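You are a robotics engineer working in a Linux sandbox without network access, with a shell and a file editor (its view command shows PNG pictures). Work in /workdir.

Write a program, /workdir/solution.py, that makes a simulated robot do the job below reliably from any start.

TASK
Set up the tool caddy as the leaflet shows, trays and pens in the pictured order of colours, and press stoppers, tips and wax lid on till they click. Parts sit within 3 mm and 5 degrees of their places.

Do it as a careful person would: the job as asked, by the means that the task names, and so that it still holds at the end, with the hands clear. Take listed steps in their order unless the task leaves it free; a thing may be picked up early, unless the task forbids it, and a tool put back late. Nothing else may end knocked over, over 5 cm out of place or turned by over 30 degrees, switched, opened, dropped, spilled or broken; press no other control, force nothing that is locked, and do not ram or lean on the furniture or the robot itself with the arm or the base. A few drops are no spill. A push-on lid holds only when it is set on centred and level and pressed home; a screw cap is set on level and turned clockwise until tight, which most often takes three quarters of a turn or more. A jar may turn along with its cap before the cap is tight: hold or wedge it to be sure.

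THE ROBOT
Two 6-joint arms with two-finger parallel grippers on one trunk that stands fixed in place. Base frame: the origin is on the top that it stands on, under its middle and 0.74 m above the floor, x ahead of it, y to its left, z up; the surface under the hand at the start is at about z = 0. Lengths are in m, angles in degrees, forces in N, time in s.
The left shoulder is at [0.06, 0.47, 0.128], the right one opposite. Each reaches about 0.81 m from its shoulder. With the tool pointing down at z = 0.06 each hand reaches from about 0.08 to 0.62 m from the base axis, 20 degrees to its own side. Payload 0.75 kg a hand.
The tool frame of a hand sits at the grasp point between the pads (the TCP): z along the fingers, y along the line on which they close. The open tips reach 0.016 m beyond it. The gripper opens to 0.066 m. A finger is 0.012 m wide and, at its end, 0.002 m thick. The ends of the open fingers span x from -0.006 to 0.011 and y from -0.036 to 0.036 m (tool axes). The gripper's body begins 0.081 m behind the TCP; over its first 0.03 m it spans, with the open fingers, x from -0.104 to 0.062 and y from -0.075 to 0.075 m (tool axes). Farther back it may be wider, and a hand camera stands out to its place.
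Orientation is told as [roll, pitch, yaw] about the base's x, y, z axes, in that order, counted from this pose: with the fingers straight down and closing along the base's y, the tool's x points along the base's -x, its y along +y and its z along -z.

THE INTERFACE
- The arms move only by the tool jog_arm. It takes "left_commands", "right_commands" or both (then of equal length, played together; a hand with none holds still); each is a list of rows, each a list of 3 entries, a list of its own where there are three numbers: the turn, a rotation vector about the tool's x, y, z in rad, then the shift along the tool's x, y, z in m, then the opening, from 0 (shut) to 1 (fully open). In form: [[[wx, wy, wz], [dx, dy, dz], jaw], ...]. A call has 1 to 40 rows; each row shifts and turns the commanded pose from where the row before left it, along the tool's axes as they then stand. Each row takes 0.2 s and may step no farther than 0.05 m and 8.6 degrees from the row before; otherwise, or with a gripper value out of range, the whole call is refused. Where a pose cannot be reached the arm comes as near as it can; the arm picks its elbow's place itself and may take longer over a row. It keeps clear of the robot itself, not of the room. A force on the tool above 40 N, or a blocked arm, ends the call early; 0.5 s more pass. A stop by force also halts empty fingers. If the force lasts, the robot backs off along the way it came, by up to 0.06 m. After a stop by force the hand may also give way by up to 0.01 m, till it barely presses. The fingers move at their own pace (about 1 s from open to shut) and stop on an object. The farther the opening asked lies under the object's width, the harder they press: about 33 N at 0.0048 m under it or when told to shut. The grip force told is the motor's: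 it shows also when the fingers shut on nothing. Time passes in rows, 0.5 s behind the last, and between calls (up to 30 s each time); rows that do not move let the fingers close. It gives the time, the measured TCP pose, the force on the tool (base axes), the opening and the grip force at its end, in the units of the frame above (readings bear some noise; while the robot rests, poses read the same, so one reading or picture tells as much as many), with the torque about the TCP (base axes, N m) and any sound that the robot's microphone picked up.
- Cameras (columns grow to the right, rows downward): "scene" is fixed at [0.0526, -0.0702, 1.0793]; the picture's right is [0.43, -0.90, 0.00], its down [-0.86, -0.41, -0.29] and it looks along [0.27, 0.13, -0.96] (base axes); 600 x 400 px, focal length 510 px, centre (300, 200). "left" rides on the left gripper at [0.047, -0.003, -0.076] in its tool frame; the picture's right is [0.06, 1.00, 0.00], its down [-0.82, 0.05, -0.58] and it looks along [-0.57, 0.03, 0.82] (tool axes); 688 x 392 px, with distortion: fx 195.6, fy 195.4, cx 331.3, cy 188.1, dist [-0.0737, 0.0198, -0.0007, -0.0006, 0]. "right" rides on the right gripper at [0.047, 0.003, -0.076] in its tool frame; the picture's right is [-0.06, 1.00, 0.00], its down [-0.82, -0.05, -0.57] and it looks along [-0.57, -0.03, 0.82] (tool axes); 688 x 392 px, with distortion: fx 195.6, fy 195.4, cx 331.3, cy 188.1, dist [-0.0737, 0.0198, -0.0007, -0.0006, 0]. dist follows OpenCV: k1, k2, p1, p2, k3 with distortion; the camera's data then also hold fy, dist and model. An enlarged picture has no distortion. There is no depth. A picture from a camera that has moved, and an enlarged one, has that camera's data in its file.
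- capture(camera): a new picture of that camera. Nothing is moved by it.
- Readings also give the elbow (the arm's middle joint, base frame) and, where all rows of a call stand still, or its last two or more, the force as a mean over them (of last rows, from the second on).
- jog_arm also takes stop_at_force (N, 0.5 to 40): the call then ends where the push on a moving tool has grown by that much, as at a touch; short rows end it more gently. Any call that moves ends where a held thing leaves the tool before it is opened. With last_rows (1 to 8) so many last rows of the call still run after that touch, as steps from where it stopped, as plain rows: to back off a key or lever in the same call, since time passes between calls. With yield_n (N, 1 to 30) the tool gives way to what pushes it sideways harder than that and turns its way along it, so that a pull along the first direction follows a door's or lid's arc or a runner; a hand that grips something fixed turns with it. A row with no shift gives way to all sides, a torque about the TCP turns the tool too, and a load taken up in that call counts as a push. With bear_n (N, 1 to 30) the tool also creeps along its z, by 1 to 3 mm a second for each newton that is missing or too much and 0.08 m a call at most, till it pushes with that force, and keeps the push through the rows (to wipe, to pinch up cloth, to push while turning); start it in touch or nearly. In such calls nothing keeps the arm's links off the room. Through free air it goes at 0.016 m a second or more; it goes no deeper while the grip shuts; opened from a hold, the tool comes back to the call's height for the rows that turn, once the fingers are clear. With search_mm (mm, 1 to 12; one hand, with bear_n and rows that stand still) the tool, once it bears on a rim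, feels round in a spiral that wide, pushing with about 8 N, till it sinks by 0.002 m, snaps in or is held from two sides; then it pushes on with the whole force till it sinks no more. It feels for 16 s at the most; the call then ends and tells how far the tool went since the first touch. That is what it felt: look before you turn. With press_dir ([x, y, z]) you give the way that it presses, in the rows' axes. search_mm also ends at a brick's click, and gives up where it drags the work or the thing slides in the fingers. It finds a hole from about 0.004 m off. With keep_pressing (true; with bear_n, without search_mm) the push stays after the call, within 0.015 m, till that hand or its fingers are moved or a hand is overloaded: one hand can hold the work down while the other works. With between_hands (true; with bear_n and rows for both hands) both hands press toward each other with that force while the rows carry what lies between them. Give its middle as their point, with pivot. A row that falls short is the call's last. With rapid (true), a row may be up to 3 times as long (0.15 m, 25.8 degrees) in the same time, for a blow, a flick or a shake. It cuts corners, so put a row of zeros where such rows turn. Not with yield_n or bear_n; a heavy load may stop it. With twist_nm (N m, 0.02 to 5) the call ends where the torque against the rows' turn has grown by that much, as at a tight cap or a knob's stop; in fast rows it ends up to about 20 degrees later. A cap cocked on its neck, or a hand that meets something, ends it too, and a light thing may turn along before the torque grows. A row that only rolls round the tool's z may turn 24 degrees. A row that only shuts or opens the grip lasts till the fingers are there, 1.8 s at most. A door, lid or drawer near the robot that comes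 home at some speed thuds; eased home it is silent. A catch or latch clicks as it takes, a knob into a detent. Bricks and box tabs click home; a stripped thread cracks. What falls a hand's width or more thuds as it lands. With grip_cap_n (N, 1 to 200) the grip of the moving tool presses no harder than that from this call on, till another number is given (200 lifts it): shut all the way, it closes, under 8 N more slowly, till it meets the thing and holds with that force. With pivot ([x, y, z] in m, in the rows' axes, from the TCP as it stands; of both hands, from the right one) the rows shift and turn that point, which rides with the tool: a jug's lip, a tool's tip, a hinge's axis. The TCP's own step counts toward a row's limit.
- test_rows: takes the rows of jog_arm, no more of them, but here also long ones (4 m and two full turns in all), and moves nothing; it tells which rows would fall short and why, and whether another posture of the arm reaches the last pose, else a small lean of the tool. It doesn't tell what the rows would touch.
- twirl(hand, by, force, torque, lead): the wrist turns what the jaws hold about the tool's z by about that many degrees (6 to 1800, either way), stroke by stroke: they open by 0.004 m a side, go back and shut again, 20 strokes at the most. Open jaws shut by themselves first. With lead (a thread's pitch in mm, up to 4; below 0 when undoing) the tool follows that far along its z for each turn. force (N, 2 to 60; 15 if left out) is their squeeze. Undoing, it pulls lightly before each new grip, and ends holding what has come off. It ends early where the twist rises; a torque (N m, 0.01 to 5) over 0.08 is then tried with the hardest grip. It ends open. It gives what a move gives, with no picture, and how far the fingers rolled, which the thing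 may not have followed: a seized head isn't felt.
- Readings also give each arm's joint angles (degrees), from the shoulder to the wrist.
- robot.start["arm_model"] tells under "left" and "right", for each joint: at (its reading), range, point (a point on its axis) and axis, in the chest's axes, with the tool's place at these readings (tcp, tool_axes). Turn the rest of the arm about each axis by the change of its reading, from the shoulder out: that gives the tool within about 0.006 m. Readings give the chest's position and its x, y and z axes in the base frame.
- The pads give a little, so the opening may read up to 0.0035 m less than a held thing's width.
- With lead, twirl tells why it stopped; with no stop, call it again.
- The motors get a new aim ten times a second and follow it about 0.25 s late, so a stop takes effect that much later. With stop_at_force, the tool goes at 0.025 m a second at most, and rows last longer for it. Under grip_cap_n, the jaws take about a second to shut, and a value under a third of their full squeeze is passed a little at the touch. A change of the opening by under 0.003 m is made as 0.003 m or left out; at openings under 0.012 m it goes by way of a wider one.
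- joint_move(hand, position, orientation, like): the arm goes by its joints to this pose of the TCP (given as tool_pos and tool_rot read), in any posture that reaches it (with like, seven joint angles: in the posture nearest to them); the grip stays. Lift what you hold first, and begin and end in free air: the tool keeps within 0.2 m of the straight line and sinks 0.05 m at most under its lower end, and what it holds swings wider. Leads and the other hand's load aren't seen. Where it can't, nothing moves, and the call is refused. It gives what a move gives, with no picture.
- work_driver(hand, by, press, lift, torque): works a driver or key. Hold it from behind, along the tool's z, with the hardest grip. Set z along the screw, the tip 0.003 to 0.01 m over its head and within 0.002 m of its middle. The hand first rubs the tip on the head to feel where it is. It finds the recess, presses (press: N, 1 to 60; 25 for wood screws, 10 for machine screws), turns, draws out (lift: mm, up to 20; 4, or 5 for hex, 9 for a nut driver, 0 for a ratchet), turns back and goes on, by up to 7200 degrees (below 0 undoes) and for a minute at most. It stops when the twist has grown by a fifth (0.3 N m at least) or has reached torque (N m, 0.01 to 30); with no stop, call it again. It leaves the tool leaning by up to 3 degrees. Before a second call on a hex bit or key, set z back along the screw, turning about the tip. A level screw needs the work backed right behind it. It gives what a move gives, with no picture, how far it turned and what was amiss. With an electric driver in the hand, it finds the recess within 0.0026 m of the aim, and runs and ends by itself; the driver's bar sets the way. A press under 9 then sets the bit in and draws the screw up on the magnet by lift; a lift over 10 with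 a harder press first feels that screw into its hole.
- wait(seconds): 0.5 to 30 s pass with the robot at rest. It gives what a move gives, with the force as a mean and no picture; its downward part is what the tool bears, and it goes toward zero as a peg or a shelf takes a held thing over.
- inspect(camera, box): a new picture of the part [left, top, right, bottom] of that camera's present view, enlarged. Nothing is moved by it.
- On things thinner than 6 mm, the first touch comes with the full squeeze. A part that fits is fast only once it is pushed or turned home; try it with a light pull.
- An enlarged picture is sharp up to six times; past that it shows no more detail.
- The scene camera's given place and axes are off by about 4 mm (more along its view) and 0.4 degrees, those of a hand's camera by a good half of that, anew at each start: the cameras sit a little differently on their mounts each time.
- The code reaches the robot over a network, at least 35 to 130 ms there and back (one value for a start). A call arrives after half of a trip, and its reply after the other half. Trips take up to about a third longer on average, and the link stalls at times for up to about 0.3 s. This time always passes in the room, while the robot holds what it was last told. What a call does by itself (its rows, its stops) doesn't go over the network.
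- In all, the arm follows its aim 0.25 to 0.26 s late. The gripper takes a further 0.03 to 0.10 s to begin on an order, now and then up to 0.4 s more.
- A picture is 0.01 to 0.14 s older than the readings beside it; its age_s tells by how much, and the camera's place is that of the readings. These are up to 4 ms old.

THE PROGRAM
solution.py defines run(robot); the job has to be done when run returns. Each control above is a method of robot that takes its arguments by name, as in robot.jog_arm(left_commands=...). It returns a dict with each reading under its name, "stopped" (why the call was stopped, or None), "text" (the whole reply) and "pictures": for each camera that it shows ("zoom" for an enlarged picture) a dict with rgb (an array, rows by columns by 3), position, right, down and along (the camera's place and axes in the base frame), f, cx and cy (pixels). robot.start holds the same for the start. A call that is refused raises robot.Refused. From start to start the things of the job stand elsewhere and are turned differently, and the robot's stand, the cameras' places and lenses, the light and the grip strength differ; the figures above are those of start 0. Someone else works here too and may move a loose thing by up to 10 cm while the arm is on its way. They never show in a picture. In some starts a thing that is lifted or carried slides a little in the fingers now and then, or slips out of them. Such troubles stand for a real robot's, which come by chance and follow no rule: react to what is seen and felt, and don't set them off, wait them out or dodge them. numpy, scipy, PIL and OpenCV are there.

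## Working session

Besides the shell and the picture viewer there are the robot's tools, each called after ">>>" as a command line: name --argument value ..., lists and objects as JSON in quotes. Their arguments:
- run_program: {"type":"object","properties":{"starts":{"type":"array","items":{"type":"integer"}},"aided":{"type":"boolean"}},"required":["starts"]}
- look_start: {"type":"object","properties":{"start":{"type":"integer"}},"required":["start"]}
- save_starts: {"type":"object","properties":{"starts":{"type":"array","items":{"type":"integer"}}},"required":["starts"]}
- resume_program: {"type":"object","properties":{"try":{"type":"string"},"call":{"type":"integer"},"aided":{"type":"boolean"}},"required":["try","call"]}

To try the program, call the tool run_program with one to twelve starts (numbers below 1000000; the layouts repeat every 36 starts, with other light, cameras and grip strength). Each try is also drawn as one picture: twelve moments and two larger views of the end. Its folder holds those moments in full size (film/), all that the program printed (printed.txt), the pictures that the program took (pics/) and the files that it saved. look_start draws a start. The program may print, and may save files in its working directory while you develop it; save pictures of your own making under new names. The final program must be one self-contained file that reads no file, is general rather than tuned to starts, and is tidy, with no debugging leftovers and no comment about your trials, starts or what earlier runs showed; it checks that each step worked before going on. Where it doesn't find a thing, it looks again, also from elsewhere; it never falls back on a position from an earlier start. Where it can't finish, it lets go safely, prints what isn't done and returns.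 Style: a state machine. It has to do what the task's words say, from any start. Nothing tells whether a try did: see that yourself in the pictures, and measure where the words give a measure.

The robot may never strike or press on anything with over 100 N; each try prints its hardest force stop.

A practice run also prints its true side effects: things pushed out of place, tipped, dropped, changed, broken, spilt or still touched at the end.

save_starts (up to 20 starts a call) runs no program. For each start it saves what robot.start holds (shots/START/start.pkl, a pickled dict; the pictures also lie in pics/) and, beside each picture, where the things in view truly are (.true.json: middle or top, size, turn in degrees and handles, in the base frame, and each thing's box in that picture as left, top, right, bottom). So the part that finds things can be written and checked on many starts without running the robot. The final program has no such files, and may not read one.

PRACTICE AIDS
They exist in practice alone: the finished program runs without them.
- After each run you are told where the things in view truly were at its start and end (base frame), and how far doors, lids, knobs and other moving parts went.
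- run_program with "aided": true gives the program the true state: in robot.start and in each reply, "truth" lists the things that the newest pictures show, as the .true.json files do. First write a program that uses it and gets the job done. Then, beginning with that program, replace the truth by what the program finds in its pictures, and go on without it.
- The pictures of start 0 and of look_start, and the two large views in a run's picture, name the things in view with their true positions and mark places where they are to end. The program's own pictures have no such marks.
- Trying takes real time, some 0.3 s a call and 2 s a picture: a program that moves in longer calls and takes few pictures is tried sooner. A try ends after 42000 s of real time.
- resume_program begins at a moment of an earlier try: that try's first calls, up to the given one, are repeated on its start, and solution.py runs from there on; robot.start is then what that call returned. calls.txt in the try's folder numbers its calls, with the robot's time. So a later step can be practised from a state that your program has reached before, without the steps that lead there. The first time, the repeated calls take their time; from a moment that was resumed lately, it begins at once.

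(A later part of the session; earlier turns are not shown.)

```bash
cd /workdir && cat src/sight.py
```

```text
from arm import *

# ------------------------------------------------------------------- seeing

# Hue (degrees), the spread allowed in it, and the least saturation, with the table taken as grey.
COLOURS = {"pink": (-33, 15, 0.25), "wax": (-13, 13, 0.4), "red": (-1, 12, 0.5), "orange": (25, 11, 0.66),
           "wood": (28, 13, 0.3), "yellow": (53, 12, 0.5), "green": (130, 28, 0.3), "teal": (180, 22, 0.3),
           "blue": (227, 20, 0.35), "purple": (270, 22, 0.35)}


def ramp(x, middle, width):
    return np.clip(0.5 + (x - middle) / width, 0, 1)


def hsv(image):
    return cv2.split(cv2.cvtColor(np.ascontiguousarray(image, np.float32), cv2.COLOR_RGB2HSV))


def hue_gap(hue, colour):
    return np.abs((hue - COLOURS[colour][0] + 180) % 360 - 180)


def surroundings(value, size):
    """The median brightness within about size pixels."""
    shrink = max(1.0, size / 25)
    small = cv2.resize(value, None, fx=1 / shrink, fy=1 / shrink, interpolation=cv2.INTER_AREA)
    small = cv2.medianBlur(np.clip(small * 80, 1, 255).astype(np.uint8), int(size / shrink) | 1)
    return cv2.resize(small.astype(np.float32) / 80, value.shape[::-1])


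def likeness(image, colour, size=100):
    """How much each pixel of a balanced image looks like a colour, from 0 to 1."""
    hue, saturation, value = hsv(image)
    if colour == "white":
        return ramp(value / surroundings(value, size), 1.25, 0.2) * ramp(-saturation, -0.24, 0.08)
    _, span, least = COLOURS[colour]
    return ramp(-hue_gap(hue, colour), -span, 6) * ramp(saturation, least, 0.1) * ramp(value, 0.16, 0.08)


def table_grey(views):
    """The table's colour in one camera: the commonest in its views of the table."""
    pixels = np.vstack([v.rgb[::8, ::8].reshape(-1, 3) for v in views]).astype(np.float32) + 1
    pixels = pixels[pixels.sum(1) > 0.6 * np.median(pixels.sum(1))]
    cast = np.log(pixels[:, [0, 2]] / pixels[:, 1:2])
    middle = np.median(cast, 0)
    for radius in (0.2, 0.15, 0.1, 0.1, 0.07):
        near = np.linalg.norm(cast - middle, axis=1) < radius
        middle = cast[near].mean(0)
    return (np.exp([middle[0], 0, middle[1]]) * np.median(pixels[near, 1])).astype(np.float32)


def balanced(view):
    """The view's colours as shares of the table's."""
    if "balanced" not in view.cache:
        view.cache["balanced"] = cv2.GaussianBlur(view.rgb.astype(np.float32), (0, 0), 0.8) / view.arm.grey
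    return view.cache["balanced"]


def finger_mask(view):
    """The pixels that the hand's own fingers cover."""
    if "fingers" not in view.cache:
        tool = view.pose @ inv(view.arm.mount)
        heights = np.r_[FINGER[:-1, 0], -0.06, -0.08]
        view.cache["fingers"] = cover(view, [apply(tool, finger_corners(view.opening, side, heights[k:k + 2]))
                                             for side in (-1, 1) for k in range(4)], 6)
    return view.cache["fingers"]


def flatten(views, plane, shape, cell, masks=None):
    """The views laid on a plane (x along columns, y along rows): balanced colours and what is seen."""
    columns, rows = (np.arange(n, dtype=np.float32) * cell for n in shape[::-1])
    image, best = np.zeros(shape + (3,), np.float32), np.zeros(shape, np.float32)
    for view, mask in zip(views, masks or [finger_mask(v) for v in views]):
        M = inv(view.pose) @ plane
        H = np.array([[view.f, 0, view.centre[0]], [0, view.f, view.centre[1]], [0, 0, 1]]) @ M[:3, [0, 1, 3]]
        warp = lambda a, how: cv2.warpPerspective(a, H * [cell, cell, 1], shape[::-1], flags=how | cv2.WARP_INVERSE_MAP)
        free = np.pad(1 - mask[1:-1, 1:-1], 1)
        ex, ey, ez = inv(M)[:3, 3]
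        ahead = M[2, 0] * columns + M[2, 1] * rows[:, None] + M[2, 3] > 0.02
        steep = ez ** 2 / ((columns - ex) ** 2 + (rows[:, None] - ey) ** 2 + ez ** 2) * ahead * warp(free, cv2.INTER_NEAREST)
        better = steep > best
        if better.any():
            image[better], best[better] = warp(balanced(view), cv2.INTER_LINEAR)[better], steep[better]
    return image, best > 0.08


def caddy_guesses(views, low, high, count=3):
    """Poses of the caddy-sized wooden rectangles that the views show between two corners, best first."""
    cell, size = 0.005, 76
    plane = pose(None, [low[0] - size * cell / 2, low[1] - size * cell / 2, 0.018])
    shape = tuple((np.subtract(high, low)[::-1] / cell).astype(int) + size)
    image, seen = flatten(views, plane, shape, cell)
    wood = (2 * likeness(image, "wood") - 1).astype(np.float32) * seen
    x, y = np.meshgrid(*[(np.arange(size) - size / 2 + 0.5) * cell] * 2)
    angles = np.arange(0, 180, 4) * RAD
    scores = []
    for a in angles:
        beyond = np.maximum(np.abs(x * math.cos(a) + y * math.sin(a)) - CADDY.half[0],
                            np.abs(y * math.cos(a) - x * math.sin(a)) - CADDY.half[1])
        stencil = np.where(beyond < 0, 1.0, -1.0 * (beyond < 0.03)).astype(np.float32)
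        scores.append(cv2.matchTemplate(wood, stencil, cv2.TM_CCORR) / np.abs(stencil).sum())
    score, turn = np.max(scores, 0), np.argmax(scores, 0)
    found = []
    for _ in range(count):
        _, best, _, (column, row) = cv2.minMaxLoc(score)
        place = np.r_[np.add(low, (np.array([column, row]) - 0.5) * cell), 0]
        found.append((best, pose(rz(angles[turn[row, column]]), place)))
        cv2.circle(score, (column, row), 24, -1, -1)
    return found


def fit_caddy(view, guess, doubt, blockers=(), mask=None):
    """The caddy's pose as one view shows it, from a guess that may be off by doubt (m)."""
    masks = [finger_mask(view) if mask is None else mask]
    loose = spread(0.03, 6)
    fit = Fit(guess)
    if doubt > 0.004:
        fit = fit_pose([view], CADDY.group, guess, loose, min(doubt, 0.012), blockers, masks, doubt * (doubt > 0.008))
    return fit_pose([view], CADDY.group, fit.T, loose, 0.004, blockers, masks)


def seek_caddy(view, near, blockers=(), mask=None):
    """The best fit of the caddy anywhere within 0.12 m of a point."""
    guess = caddy_guesses([view], near[:2] - 0.12, near[:2] + 0.12, 1)[0][1]
    best = Fit(guess)
    for turn in (0, 180, 5, 185, -5, 175):
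        fit = fit_caddy(view, guess @ pose(rz(turn * RAD)), 0.025, blockers, mask)
        best = max(best, fit, key=lambda f: f.score)
        if best.score > 0.8:
            break
    return best


class Calibration:
    """Finds the arms' errors, and the caddy's place, from the caddy's pose in their cameras."""

    def __init__(self, arms):
        self.arms, self.sightings, self.places = arms, [], []

    def begin(self, T):
        """Starts a new place of the caddy."""
        self.places.append(np.array([T[0, 3], T[1, 3], heading(T[:3, 0])]))

    @staticmethod
    def standing(place):
        return pose(rz(place[2]), [place[0], place[1], 0])

    @property
    def caddy(self):
        return self.standing(self.places[-1])

    def moved(self, view, fit):
        """Whether a fit shows the caddy farther from its place than the arm's errors explain."""
        known = sum(s[0] is view.arm for s in self.sightings)
        return gap(fit.T, self.caddy)[0] > (0.07, 0.04, 0.02, 0.012)[min(known, 3)]

    def add(self, view, fit):
        doubt = np.linalg.inv(fit.information + spread(0.03, 6))
        self.sightings.append((view.arm, view.q, inv(view.pose) @ fit.T, doubt, len(self.places) - 1))
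        for _ in range(3 if len(self.sightings) < 12 else 1):
            self.improve()

    def improve(self):
        size = len(Arm.SPREAD)
        prior = 1 / np.r_[Arm.SPREAD, Arm.SPREAD, np.full(3 * len(self.places), 1.0)] ** 2
        H = np.diag(prior)
        g = -prior * np.r_[self.arms[0].errors, self.arms[1].errors, np.zeros(3 * len(self.places))]
        for arm, q, seen, doubt, number in self.sightings:
            caddy, camera = self.standing(self.places[number]), arm.camera(q)
            axes, points, _ = arm.chain.frames(q + arm.zeros)
            turns = np.vstack([np.eye(3), axes @ arm.stand[:3, :3].T, camera[:3, :3].T])
            about = np.vstack([[apply(arm.stand, arm.chain.shoulder)] * 3, apply(arm.stand, points), [camera[:3, 3]] * 3])
            swing = np.c_[np.cross(turns, caddy[:3, 3] - about), turns]
            motions = np.vstack([np.eye(3, 6), swing[:9], np.c_[camera[:3, :3].T, np.zeros((3, 3))], swing[9:]])
            into = np.kron(np.eye(2), caddy[:3, :3].T)
            J = np.zeros((6, len(g)))
            first = size * self.arms.index(arm)
            J[:, first:first + size] = into @ motions.T
            J[:, 2 * size + 3 * number:][:, :3] = -into[:, [0, 1, 5]]
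            joints = J[:, first + 6:first + 12]
            miss = offset_of(caddy, camera @ seen)
            W = np.linalg.inv(doubt + joints @ joints.T * (0.04 * RAD) ** 2)
            W /= 1 + (miss @ W @ miss / 30 if len(self.sightings) > 8 else 0)
            H += J.T @ W @ J
            g -= J.T @ W @ miss
        step = np.linalg.solve(H, g)
        for k, arm in enumerate(self.arms):
            arm.calibrate(arm.errors + step[k * size:(k + 1) * size])
        self.places = [p + d for p, d in zip(self.places, step[2 * size:].reshape(-1, 3))]


# -------------------------------------------------------------- the leaflet

# The leaflet's frame lies in the middle of its lower edge: x to the reader's right, y up the sheet.
SHEET = np.array([0.42, 0.297])
SHEET_LEAN = rz(-90 * RAD) @ rx(60 * RAD)
# Printed areas, in mm from the top left corner, with their darkness.
INK = [(0.5, [(12, 6), (187, 6), (187, 26), (12, 26)]), (1.0, [(14, 90), (32, 56), (104, 80), (88, 112)]),
       (0.6, [(114, 88), (132, 58), (204, 80), (186, 112)]), (0.5, [(214, 88), (232, 58), (304, 80), (286, 112)]),
       (0.4, [(311, 64), (382, 92), (372, 117), (311, 117)]), (0.4, [(10, 162), (81, 182), (74, 203), (10, 203)]),
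       (0.5, [(125, 181), (136, 162), (193, 176), (182, 201)]), (0.5, [(226, 181), (236, 162), (291, 176), (280, 201)]),
       (1.0, [(64, 265), (80, 237), (154, 258), (139, 286)]), (1.0, [(254, 220), (362, 220), (362, 286), (254, 286)])]
TRAYS_DRAWN = [[(u, v) for u in range(c - 5, c + 6) for v in range(254, 276, 2)] for c in (268, 294, 320, 346)]
PENS_DRAWN = [[(u + j, v + k) for j in range(-4, 5) for k in range(-4, 5)]
              for u, v in ((90, 225), (106, 230), (122, 235))]


def on_sheet(uv):
    return level((np.asarray(uv, float) * MM - [SHEET[0] / 2, SHEET[1]]) * [1, -1], 0)


def sheet_picture(views, T, cell, border):
    """The views laid on the leaflet's plane, the right way up, with a border (mm) round the sheet."""
    plane = T @ pose(rx(math.pi), on_sheet([-np.asarray(border)])[0])
    shape = tuple(((SHEET + 2 * MM * np.asarray(border)) / cell).astype(int)[::-1])
    return flatten(views, plane, shape, cell)


def ink_contrast(image, seen, cell):
    """Darkness against the surroundings, so that shadows don't count."""
    seen = seen.astype(np.float32)
    dark = -np.log(image.mean(2) + 0.05) * seen
    blur = lambda a: cv2.GaussianBlur(a, (0, 0), 0.03 / cell)
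    return np.clip(dark - blur(dark) / (blur(seen) + 1e-3), -0.4, 0.6) * seen


def ink_stencil(cell):
    fine = np.zeros((297, 420), np.float32)
    for darkness, corners in INK:
        cv2.fillConvexPoly(fine, np.array(corners), darkness)
    stencil = cv2.resize(fine, None, fx=MM / cell, fy=MM / cell, interpolation=cv2.INTER_AREA)
    return stencil - cv2.GaussianBlur(stencil, (0, 0), 0.03 / cell)


def match_sheet(views, T, cell, border):
    """Slides the leaflet's print over the plane of T: the correlation and the pose at the best place."""
    stencil = ink_stencil(cell)
    contrast = ink_contrast(*sheet_picture(views, T, cell, border), cell)
    power = cv2.matchTemplate(contrast ** 2, np.ones_like(stencil), cv2.TM_CCORR) + 0.004 * stencil.size
    _, score, _, place = cv2.minMaxLoc(cv2.matchTemplate(contrast, stencil, cv2.TM_CCORR) / np.sqrt(power))
    slide = np.array(place) * cell - np.asarray(border) * MM
    return score / np.linalg.norm(stencil), T @ pose(None, [slide[0], -slide[1], 0])


def find_leaflet(views):
    """The leaflet's pose and how well its print matches."""
    standing = lambda x, y, turn: pose(rz(turn) @ SHEET_LEAN, [x, y, 0.004])
    tries = [match_sheet(views, standing(x, 0.05, turn * RAD), 0.006, (550, 12))
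             for x in np.arange(0.3, 0.72, 0.03) for turn in range(-24, 25, 8)]
    score, T = max(tries, key=lambda t: t[0])
    for step, turn in ((0.016, 4), (0.008, 2), (0.004, 1)):
        x, y, now = T[0, 3], T[1, 3], heading(-T[:3, 2])
        tries = [match_sheet(views, standing(x + i * step, y, now + j * turn * RAD), 0.003, (30, 3))
                 for i in (-1, 0, 1) for j in (-1, 0, 1)]
        score, T = max(tries, key=lambda t: t[0])
    return T, score


def read_order(view, leaflet, kind, drawn):
    """The colours in which one view shows a row of drawn parts, and the least certainty among them."""
    T = match_sheet([view], leaflet, 0.002, (12, 12))[1]
    image, seen = sheet_picture([view], T, MM, (0, 0))
    if not all(seen[int(v), int(u)] for spots in drawn for u, v in spots):
        return None, 0.0
    image = image / np.percentile(image[seen], 70, axis=0)
    hue, saturation, _ = (a[0] for a in hsv([[sample(image, np.array(spots)).mean(0) for spots in drawn]]))
    table = {colour: ramp(-saturation, -0.18, 0.1) if colour == "white" else
             ramp(-hue_gap(hue, colour), -35, 30) * ramp(saturation, 0.03, 0.04) for colour in kind.colours}
    order = max(itertools.permutations(kind.colours), key=lambda o: sum(table[c][k] for k, c in enumerate(o)))
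    return list(order), min(table[c][k] for k, c in enumerate(order))


# ---------------------------------------------------------- finding a part

def outline(view, kind, T):
    return cv2.convexHull(view.project(apply(T, kind.face)).astype(np.float32))[:, 0]


def patches(view, kind, colour, mask):
    """The patches of a part's colour in a view: box, the likeness in it, and the place on the table."""
    scale = view.pixels_per_m(view.on_level([view.width / 2, view.height / 2], 0))
    like = likeness(balanced(view), colour, max(0.06, 4 * kind.half.max()) * scale) * (mask == 0)
    joined = cv2.morphologyEx((like > 0.5).astype(np.uint8), cv2.MORPH_CLOSE, np.ones((int(0.004 * scale) | 1,) * 2, np.uint8))
    count, labels, stats, centres = cv2.connectedComponentsWithStats(joined)
    a, b, c = np.sort(2 * kind.half)
    for number in range(1, count):
        place = view.on_level(centres[number], a / 2)
        size = view.pixels_per_m(place)
        if 0.2 * a * b < stats[number, 4] / size ** 2 < 2.5 * b * c and size > 500:
            low = np.maximum(stats[number, :2] - int(0.6 * c * size), 0)
            high = stats[number, :2] + stats[number, 2:4] + int(0.6 * c * size)
            window = np.s_[low[1]:high[1], low[0]:high[0]]
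            yield low, (labels[window] == number).astype(np.float32), mask[window] == 0, centres[number]


def overlap(view, kind, T, low, patch, free):
    """Slides a part's outline over a patch: the share that they have in common, and the pose there."""
    corners = outline(view, kind, T)
    shrink = min(1.0, 40 / np.ptp(corners, axis=0).max())
    origin = corners.min(0) - 1 / shrink
    stencil = np.zeros(tuple((np.ptp(corners, axis=0) * shrink + 3).astype(int)[::-1]), np.uint8)
    cv2.fillConvexPoly(stencil, np.round((corners - origin) * shrink * 16).astype(np.int32), 1, shift=4)
    stencil = stencil.astype(np.float32)
    small = lambda a: np.pad(cv2.resize(a.astype(np.float32), None, fx=shrink, fy=shrink, interpolation=cv2.INTER_AREA), 22)
    patch, free = small(patch), small(free)
    common = cv2.matchTemplate(patch, stencil, cv2.TM_CCORR)
    shown = cv2.matchTemplate(free, stencil, cv2.TM_CCORR)
    share = common / (patch.sum() + 0.7 * shown + 0.3 * stencil.sum() - common)
    _, best, _, place = cv2.minMaxLoc(share)
    middle = apply(T, kind.face.mean(0))
    moved = view.on_level(view.project(middle) + (np.array(place) - 22) / shrink + low - origin, middle[2])
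    return best, shifted(T, moved - middle)


def fit_resting(views, kind, T, reach, blockers=(), masks=None, height=0.0004):
    """Fits a part that rests at about the height and tilt of T."""
    prior = spread([0.01, 0.01, height], [0.5, 0.5, 15], pose(T[:3, :3].T, kind.middle))
    return fit_pose(views, kind.group, T, prior, reach, blockers, masks or [finger_mask(v) for v in views])


def on_bare_table(view, kind, T):
    """The share of the ring round a part that has no colour of its own."""
    corners = cv2.convexHull(view.project(apply(T, kind.hull)).astype(np.float32))[:, 0]
    out = corners - corners.mean(0)
    ring = corners + out / np.linalg.norm(out, axis=1, keepdims=True) * 0.006 * view.pixels_per_m(T[:3, 3])
    return float((hsv(sample(balanced(view), ring[None]))[1] < 0.25).mean())


def sightings(view, kind, colour, mask, rests, near=None, within=0.13):
    """Fits of a part to the patches of its colour; each has a merit of up to 2.3."""
    found = []
    for low, patch, free, centre in patches(view, kind, colour, mask):
        if near is not None and np.linalg.norm((view.on_level(centre, near[2]) - near)[:2]) > within:
            continue
        tries = []
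        for R, floor, turns in rests:
            height = apply(kind.resting(R, np.zeros(3), floor), kind.middle)[2]
            tries += [overlap(view, kind, kind.resting(rz(a * RAD) @ R, view.on_level(centre, height), floor), low, patch, free)
                      for a in turns]
        tries = sorted((t for t in tries if t[0] > 0.45), key=lambda t: -t[0])
        fits = []
        for share, T in tries:
            if len(fits) < 4 and share > tries[0][0] - 0.15 and all(gap(T, other)[1] > 25 * RAD for _, _, other in fits):
                about = pose(None, apply(T, kind.middle))
                for turn in (4, -4, 2, -2) if kind.half.max() > 0.03 else ():
                    turned = about @ pose(rz(turn * RAD)) @ inv(about) @ T
                    share, T = max((share, T), overlap(view, kind, turned, low, patch, free), key=lambda t: t[0])
                fits.append((fit_resting([view], kind, T, 0.003, masks=[mask]), share, T))
        if fits:
            fit, share, _ = max(fits, key=lambda f: f[0].score + 0.5 * f[1])
            lead = 1.0
            if kind.twin is not None:
                twin = fit_resting([view], kind, fit.T @ kind.twin, 0.002, masks=[mask])
                lead, fit = abs(fit.score - twin.score), max(fit, twin, key=lambda f: f.score)
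            fit.lead = lead
            fit.merit = fit.score + share + 0.3 * (kind is PEN or on_bare_table(view, kind, fit.T))
            found.append(fit)
    return found
```

```bash
cd /workdir && cat src/world.py src/plan.py
```

```text
from sight import *

# ------------------------------------------------------ the room and routes

FIRST_MARGIN, TRAVEL_MARGIN = 0.045, 0.018
CLUTTER_HEIGHT = 0.12
MAP_LOW, MAP_HIGH, MAP_CELL = np.array([-0.1, -0.85]), np.array([0.85, 0.95]), 0.004


def block(T, low, high):
    """An obstacle: the pose of a box's middle and half its size."""
    return T @ pose(None, np.add(low, high) / 2), np.subtract(high, low) / 2


def block_corners(box):
    return apply(box[0], box_points(-box[1], box[1], 10.0))


def beam(a, b, radius):
    along = unit(b - a)
    side = unit(np.cross(along, [0.01, 0.02, 1]))
    return block(pose(np.c_[along, side, np.cross(along, side)], a), [-radius] * 3,
                 [np.linalg.norm(b - a) + radius, radius, radius])


def distances(P, boxes):
    """The distance from each point to the nearest box; inside one, it is below zero."""
    frames, halves = np.array([b[0] for b in boxes]), np.array([b[1] for b in boxes])
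    beyond = np.abs((P - frames[:, None, :3, 3]) @ frames[:, :3, :3]) - halves[:, None]
    return (np.linalg.norm(np.maximum(beyond, 0), axis=2) + np.minimum(beyond.max(2), 0)).min(0)


HAND_BODY = np.vstack([box_points(low, high, 0.02) for low, high in HAND_BOXES])


def hand_points(opening):
    """Points over the hand in its own frame, and the room that each one needs."""
    heights = np.array([15.3, 9, 2, -8, -20, -32, -45, -62]) * MM
    fingers = np.stack([finger_corners(opening, side, heights).reshape(2, -1, 3) for side in (-1, 1)], 1)
    fingers = np.vstack([(fingers[0] + s * (fingers[1] - fingers[0])).reshape(-1, 3) for s in (0, 1 / 3, 2 / 3, 1)])
    return np.vstack([fingers, HAND_BODY]), np.r_[0.0008 + 0.07 * (0.0153 - fingers[:, 2]), np.full(len(HAND_BODY), 0.008)]


class World:
    """What is known of the table, and routes for the arms that keep clear of it."""

    def __init__(self, arms):
        self.arms, self.things = arms, []
        self.caddy = self.leaflet = self.clutter = None
        self.pen_rest = {}
        self.margin = FIRST_MARGIN
        self.random = np.random.default_rng(0)
        self.hands = {}

    def fixtures(self):
        boxes = [block(pose(rz(turn * RAD)), [-0.051, -0.021, 0], [0.051, 0.021, 0.033]) for turn in (0, 45, 90, 135)]
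        boxes += [block(np.eye(4), [-0.034, -0.034, 0], [0.034, 0.034, 0.095]),
                  block(np.eye(4), [-0.022, -0.022, 0], [0.022, 0.022, 1.2])]
        for arm in self.arms:
            foot = arm.chain.shoulder * [1, 1, 0]
            boxes += [block(pose(rz(turn * RAD), foot), [-0.1, -0.042, 0], [0.1, 0.042, 0.015]) for turn in (0, 45, 90, 135)]
            boxes.append(block(pose(None, foot), [-0.06, -0.06, 0], [0.06, 0.06, 0.17]))
        if self.leaflet is not None:
            boxes.append(block(self.leaflet, [-0.216, -0.006, -0.17], [0.216, 0.303, 0.006]))
        return boxes

    def arm_blocks(self, arm):
        """The boxes round an arm where it is parked."""
        _, points, tool = arm.chain.frames(arm.parking)
        return ([beam(points[1], points[2], 0.05), beam(points[2], points[3], 0.045),
                 block(tool, [-0.03, -0.06, -0.08], [0.03, 0.06, 0.016])] + [block(tool, *b) for b in HAND_BOXES])

    def caddy_blocks(self):
        if self.caddy is None:
            return []
        return [block(self.caddy, [-0.132, -0.083, 0], [0.132, 0.083, 0.018]),
                block(self.caddy, [-0.132, 0.03, 0], [0.054, 0.083, 0.034])]

    def obstacles(self, arm, skip=()):
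        """The boxes that an arm has to keep clear of."""
        boxes = self.fixtures() + self.caddy_blocks() + sum(self.pen_rest.values(), [])
        boxes += [b for other in self.arms if other is not arm for b in self.arm_blocks(other)]
        return boxes + [(t.T @ pose(None, t.kind.middle), t.kind.half + 0.002 * (not t.seated)) for t in self.things
                        if t.T is not None and t not in skip and t is not arm.thing]

    def free(self, P, boxes):
        """The distance from each point to the table, the boxes and whatever else stands about."""
        low, high = P.min(0) - 0.1, P.max(0) + 0.1
        spans = [(T[:3, 3], np.abs(T[:3, :3]) @ half) for T, half in boxes]
        near = [b for b, (middle, span) in zip(boxes, spans) if (middle + span > low).all() and (middle - span < high).all()]
        room = np.minimum(P[:, 2], distances(P, near) if near else 0.1)
        if self.clutter is None:
            return room
        beside = sample(self.clutter, (P[:, :2] - MAP_LOW) / MAP_CELL)
        return np.minimum(room, np.hypot(beside, np.maximum(P[:, 2] - CLUTTER_HEIGHT, 0)))

    def room(self, arm, q, boxes, opening, load=None):
        """How much more room than it needs the arm has at q; load is the points of what it holds."""
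        key = round(opening, 3)
        if key not in self.hands:
            self.hands[key] = hand_points(key)
        P, need = self.hands[key]
        _, joints, T = arm.chain.frames(q + arm.zeros)
        forearm = apply(arm.stand, joints[3] + np.linspace(0, 0.8, 8)[:, None] * (joints[2] - joints[3]))
        if load is not None:
            P, need = np.vstack([P, load]), np.r_[need, np.full(len(load), 0.002)]
        P, need = np.vstack([apply(arm.stand @ T, P), forearm]), np.r_[need, np.full(len(forearm), 0.05)]
        return float((self.free(P, boxes) - need).min())

    def route(self, arm, goal, opening):
        """Joint readings that take the arm to the goal with room to spare, or None."""
        boxes = self.obstacles(arm)
        load = apply(arm.hold, arm.thing.kind.skin) if arm.thing else None
        room = lambda q: self.room(arm, q, boxes, opening, load)

        def way_out(q):
            T, best = arm.tool(q), (room(q), [q])
            for way in (Z, unit(Z - T[:3, 2]), -T[:3, 2], unit(Z + unit((arm.chain.shoulder - T[:3, 3]) * [1, 1, 0]))):
                path, least = [q], min(room(q), 0) - 0.002
                while best[0] < self.margin and len(path) < 16:
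                    step = arm.solve(shifted(T, way * 0.012 * len(path)), 0)
                    if step is None or np.abs(step - path[-1]).max() > 0.4 or room(step) < least:
                        break
                    path = path + [step]
                    best = max(best, (room(step) - 0.0002 * len(path), path), key=lambda b: b[0])
            return best

        (first, up), (last, down) = way_out(arm.q), way_out(goal)
        margin = min(self.margin, first, last) - 0.003

        def clear(a, b):
            count = int(np.abs(b - a) @ [0.6, 0.6, 0.45, 0.2, 0.25, 0.12] / 0.025) + 2
            return all(room(a + (b - a) * k / count) >= margin for k in self.random.permutation(np.arange(1, count)))

        a, b = up[-1], down[-1]
        for vias in self.detours(arm, a, b):
            stops = [a] + vias + [b]
            if all(room(q) >= margin for q in vias) and all(clear(p, q) for p, q in zip(stops, stops[1:])):
                corners = [q for via in vias for q in (via, via)]
                return up[1:] + [a] * (len(up) > 1) + corners + [b] * (len(down) > 1) + down[::-1]
        return None

    def reach(self, arm, goal, opening=None):
        """Takes an arm to a posture, after the other one has been parked; tells whether there was a way."""
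        path = None if goal is None else self.route(arm, goal, max(arm.width, opening or 0))
        if path is not None:
            for other in self.arms:
                if other is not arm:
                    self.park(other)
            arm.follow(path + [goal], opening)
        return path is not None

    def travel(self, arm, tool, opening=None):
        """Takes an arm to a pose of its tool."""
        if not self.reach(arm, arm.solve(tool, 0), opening):
            trace("no way", arm.name, arm.q / RAD, tool[:3, 3] * 1000, arm.solve(tool, 0) is not None)
            raise Setback("there is no free way")

    def park(self, arm):
        if np.abs(arm.q - arm.parking).max() > 5 * RAD:
            self.travel(arm, arm.tool(arm.parking))

    def detours(self, arm, a, b):
        """Lists of stops between two postures, the shortest first."""
        yield []
        raised = lambda q, by: arm.solve(shifted(arm.tool(q), by))
        options = []
        for height in (0.03, 0.06, 0.1, 0.15, 0.22):
            for back in (0, 0.07, 0.14):
                by = np.array([-back, 0, height])
                options += [[raised(a + (b - a) * s, by)] for s in (0.5, 0.25, 0.75)]
                options += [[raised(a, by)], [raised(b, by)], [raised(a, by), raised(b, by)]]
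        for _ in range(150):
            stops = a + (b - a) * np.sort(self.random.random((2, 1)), 0) + self.random.normal([0, -0.3, 0, 0, 0, 0], 0.35, (2, 6))
            options.append([arm.solve(arm.tool(q)) for q in stops])
        length = lambda vias: np.linalg.norm(np.diff([a] + vias + [b], axis=0) * [3, 3, 3, 1, 1, 1], axis=1).sum()
        hubs = [arm.parking] + [arm.solve(pose(TOOL_DOWN, [0.3, arm.chain.shoulder[1] * s, 0.3])) for s in (0.6, 0.2)]
        for hub in (hub for hub in hubs if hub is not None):
            options += [[hub], [np.r_[hub[:3], a[3:]], np.r_[hub[:3], b[3:]]]]
        yield from sorted((vias for vias in options if all(q is not None for q in vias)), key=length)

    def in_sight(self, eye, points, boxes):
        """Whether no box stands between the eye and the points."""
        lines = points + np.linspace(0.012, 0.4, 50)[:, None, None] * (eye - points) / np.linalg.norm(eye - points, axis=1, keepdims=True)
        lines = lines[np.linalg.norm(lines - points, axis=2) < np.linalg.norm(eye - points, axis=1)]
        return distances(lines, boxes).min() > 0.001

    def vantages(self, arm, target, distance, tilts, skip=(), lowest=0.0):
        """Postures from which the camera sees a target, with the direction from the target to the camera."""
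        boxes, found = self.obstacles(arm), []
        screens = self.obstacles(arm, skip)
        for tilt in tilts:
            for bearing in range(0, 360, 30) if tilt else [0]:
                way = rz(bearing * RAD) @ ry(tilt * RAD) @ Z
                eye = target + distance * way
                if self.in_sight(eye, target[None], screens):
                    poses = [arm.aimed(eye, target, rz(roll * RAD) @ X) for roll in range(10, 360, 30)]
                    found += [(arm.solve(T), way) for T in poses if T[2, 3] > lowest]
        found = [(q, way) for q, way in found if q is not None]
        return found, lambda q: self.room(arm, q, boxes, FULL_OPENING) > self.margin + 0.003

    def screen(self, view, skip=(), caddy=True):
        """The pixels of a view that the robot, the leaflet, the caddy and the known parts cover."""
        boxes = self.fixtures() + (self.caddy_blocks() if caddy else [])
        boxes += [b for arm in self.arms if arm is not view.arm for b in self.arm_blocks(arm)]
        _, joints, _ = view.arm.chain.frames(view.q)
        bodies = [block_corners(b) for b in boxes + [beam(joints[1], joints[2], 0.045)]]
        bodies += [apply(t.T, t.kind.hull) for t in self.things if t.T is not None and t not in skip]
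        return cover(view, bodies, 2) | finger_mask(view)

    def put(self, thing, T):
        """Notes where a part lies, and the piece of the rest under a pen that lies on it."""
        thing.T = T
        if thing.kind is PEN and abs(T[2, 2]) < 0.1 and abs(T[2, 3] - PEN_REST_FLOOR - 0.007) < 0.003:
            foot = pose(rz(heading(T[:3, 2])), T[:3, 3] * [1, 1, 0])
            self.pen_rest[thing] = [block(foot, [x0, -0.03, 0], [x1, 0.03, z]) for x0, x1, z in PEN_REST]

    def put_caddy(self, T):
        """Notes where the caddy stands, with what is seated on it."""
        for thing in self.things:
            if thing.seated:
                thing.T = T @ inv(self.caddy) @ thing.T
        self.caddy = T

    def place_of(self, thing):
        """The pose that a part is to have."""
        return (thing.host.T if thing.host else self.caddy) @ thing.seat

    def bodies(self, skip=()):
        """The shapes and poses of the caddy and what is seated on it."""
        return [(CADDY.shape, self.caddy)] + [(t.kind.shape, t.T) for t in self.things if t.seated and t not in skip]

    def map_clutter(self, views, caddies):
        """Notes where coloured things stand that aren't the job's; the caddy may have had any of these poses."""
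        shape = tuple(((MAP_HIGH - MAP_LOW) / MAP_CELL).astype(int)[::-1])
        own = [block_corners(b) for b in sum(self.pen_rest.values(), [])] + [apply(T, CADDY.corners) for T in caddies]
        masks = [cv2.dilate(self.screen(v) | cover(v, own), np.ones((19, 19), np.uint8)) for v in views]
        image, seen = flatten(views, pose(None, np.r_[MAP_LOW, 0]), shape, MAP_CELL, masks)
        _, saturation, value = hsv(image)
        there = (seen & (saturation > 0.33) & (value > 0.2)).astype(np.uint8)
        there = cv2.morphologyEx(there, cv2.MORPH_OPEN, np.ones((3, 3), np.uint8))
        self.clutter = cv2.distanceTransform(1 - there, cv2.DIST_L2, 5) * MAP_CELL
from world import *

# -------------------------------------------------------- choosing a grasp

HOVER = 0.035
SPARE = 0.016
LET_GO = 0.007


class Grasp:
    """An arm's hold on a part: the tool's pose in the part's frame."""

    def __init__(self, arm, G, width, cost):
        self.arm, self.G, self.width, self.cost = arm, G, width, cost


def grasps(kind, T, arms):
    """The ways to take hold of a part that rests at T, closing on a level line."""
    R, foot = T[:3, :3], apply(T, kind.hull)[:, 2].min()
    upright = abs(R[2, 2]) > 0.7
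    for number, (axis, point, width) in enumerate(kind.grips):
        if axis is not None:
            lines = [R @ axis, -R @ axis]
        elif upright:
            lines = [R @ rz(a * RAD) @ X for a in range(0, 360, 20)]
        else:
            lines = [unit(np.cross(R[:, 2], Z)), unit(np.cross(Z, R[:, 2]))]
        for y in (y for y in lines if abs(y[2]) < 0.4):
            for tilt in np.arange(-45, 46, 15) if upright else np.arange(-60, 61, 7.5):
                z = rot(y * tilt * RAD) @ unit(y * y[2] - Z)
                x = np.cross(y, z)
                end = apply(T, point) + 0.0015 * z
                end += z / z[2] * max(0, foot + kind.lowest - end[2] + 0.005 * abs(x[2]))
                G = inv(T) @ pose(np.c_[x, y, z], end) @ pose(None, -FINGER_END)
                yield from (Grasp(arm, G, width, 0.2 * number) for arm in arms)


def entry(kind, seat, G):
    """The poses by which a part that is held at G goes into its seat.

    What has no chamfer dips in with one edge first, slides up to the pocket's wall and is then levelled.
    """
    if kind not in (TRAY, POT):
        return [shifted(seat, h * seat[:3, 2]) for h in (kind.sink + 0.002, kind.sink - 0.002, 0.003)]
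    ahead = Y if kind is TRAY else unit(np.cross(G[:3, 1], Z))
    ahead = -ahead if kind is POT and ahead @ G[:3, 2] < 0 else ahead
    edge, axis = ahead * kind.half[1], np.cross(Z, ahead)
    steps = ([(8, -4, 8.5), (8, -4, 2.5), (7, 0, 1.5), (3.5, 0.6, 0.5), (0, 0.3, 0)] if kind is TRAY else
             [(15, -4, 8.5), (15, -4, 3.5), (13, -0.3, 2.5), (0, 0, 0.5)])
    return [seat @ pose(rot(axis * tilt * RAD), edge + (on * ahead + up * Z) * MM) @ pose(None, -edge) for tilt, on, up in steps]


def strain(arm, tool):
    """The cost of working at a tool pose; infinite out of reach."""
    q = arm.solve(tool)
    if q is None:
        return math.inf
    near_limit = np.array([55 * RAD - q[2], 30 * RAD - q[4], 15 * RAD - arm.chain.margin(q), abs(q[3]) - 100 * RAD])
    return math.acos(min(1, -tool[2, 2])) ** 2 + 5 * (np.maximum(near_limit, 0) ** 2).sum()


class Planner:
    """Picks the arm, the grasp and where the part goes next: its seat, or a better spot on the table."""

    def __init__(self, world, thing):
        self.world, self.thing, self.kind = world, thing, thing.kind
        self.boxes = {arm: world.obstacles(arm, [thing]) for arm in world.arms}

    def possible(self, grasp, T, spare, rise):
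        """Whether the hand can come straight down to the part at T, with its fingers that much apart."""
        arm, tool = grasp.arm, T @ grasp.G
        path = [arm.solve(shifted(tool, Z * h)) for h in (0, rise / 2, rise)]
        return (all(q is not None for q in path) and np.abs(np.diff(path, axis=0)).max() < 0.5
                and all(self.world.room(arm, q, self.boxes[arm], grasp.width + spare) >= 0 for q in path))

    def enters(self, grasp, T):
        """Whether the hand can take the part into its seat at T, let go and leave."""
        arm = grasp.arm
        poses = entry(self.kind, T, grasp.G)
        path = [arm.solve(P @ grasp.G) for P in [shifted(poses[0], 0.01 * Z)] + poses]
        return (all(q is not None for q in path) and np.abs(np.diff(path, axis=0)).max() < 0.5
                and self.world.room(arm, path[2], self.boxes[arm], grasp.width) >= -0.001
                and self.possible(grasp, T, LET_GO, self.kind.sink + 0.03))

    def picks(self, T):
        """The grasps that work on the part at T, cheapest first."""
        options = [(g.cost + strain(g.arm, T @ g.G), g) for g in grasps(self.kind, T, self.world.arms)]
        options = sorted((o for o in options if o[0] < math.inf), key=lambda o: o[0])
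        return [(cost, g) for cost, g in options if self.possible(g, T, SPARE, HOVER)]

    def seatings(self, grasp, seat):
        """The part's poses in its seat that this grasp can reach, cheapest first, each with its cost."""
        options = []
        for k in range(self.kind.turns):
            T = seat @ pose(rz(2 * math.pi * k / self.kind.turns))
            tool = T @ grasp.G
            if tool[2, 2] < -0.45:
                options.append((strain(grasp.arm, tool) + 0.4 * max(0, -tool[2, 0]), T))
        return sorted((o for o in options if o[0] < math.inf), key=lambda o: o[0])

    def seating(self, grasp, seat):
        return next((o for o in self.seatings(grasp, seat) if self.enters(grasp, o[1])), None)

    def direct(self, picks, seat):
        """The cheapest grasp that takes the part to its seat: cost, grasp and the part's pose there."""
        best = None
        for cost, grasp in picks:
            if best and cost > best[0]:
                break
            options = self.seatings(grasp, seat)
            if options and (best is None or cost + options[0][0] < best[0]):
                found = self.seating(grasp, seat)
                if found and (best is None or cost + found[0] < best[0]):
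                    best = cost + found[0], grasp, found[1]
        return best

    def spots(self, R, count):
        """Poses on free parts of the table, turned at random about the upright."""
        world = self.world
        places = level(world.random.uniform([0.15, -0.4], [0.52, 0.5], (8 * count, 2)), 0)
        boxes = self.boxes[world.arms[0]] + self.boxes[world.arms[1]]
        room = np.minimum(distances(places, boxes), sample(world.clutter, (places[:, :2] - MAP_LOW) / MAP_CELL))
        places = places[room > np.linalg.norm(self.kind.half) + 0.03][:count]
        return [self.kind.resting(rz(world.random.uniform(0, 2 * math.pi)) @ R, p) for p in places]

    def by_table(self, picks, seat):
        """The cheapest move to a spot on the table from which the part can go to its seat."""
        spots = self.spots(self.thing.T[:3, :3], 250)
        finals = [(self.seating(g, seat), g) for g in grasps(self.kind, spots[0], self.world.arms)] if spots else []
        finals = sorted(((found[0] + g.cost, g) for found, g in finals if found), key=lambda o: o[0])[:40]
        options = []
        for T in spots:
            legs = [sorted(((cost + strain(g.arm, T @ g.G), g) for cost, g in leg), key=lambda o: o[0])[:3]
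                    for leg in (picks[:40], finals)]
            far = np.linalg.norm(T[:3, 3] - self.thing.T[:3, 3]) + np.linalg.norm(T[:3, 3] - seat[:3, 3])
            options += [(a + b + 0.5 * far, first, second, T) for a, first in legs[0] for b, second in legs[1] if a + b < math.inf]
        for cost, first, second, T in sorted(options, key=lambda o: o[0])[:300]:
            if self.possible(first, T, LET_GO, HOVER) and self.possible(second, T, SPARE + 0.01, HOVER):
                return cost, first, T
        return None

    def choose(self, seat):
        """The grasp, the part's next pose, and whether that is its seat; None if there is no way."""
        picks = self.picks(self.thing.T)
        best = self.direct(picks, seat)
        if best:
            return best[1], best[2], True
        best = self.by_table(picks, seat)
        return best and (best[1], best[2], False)
```

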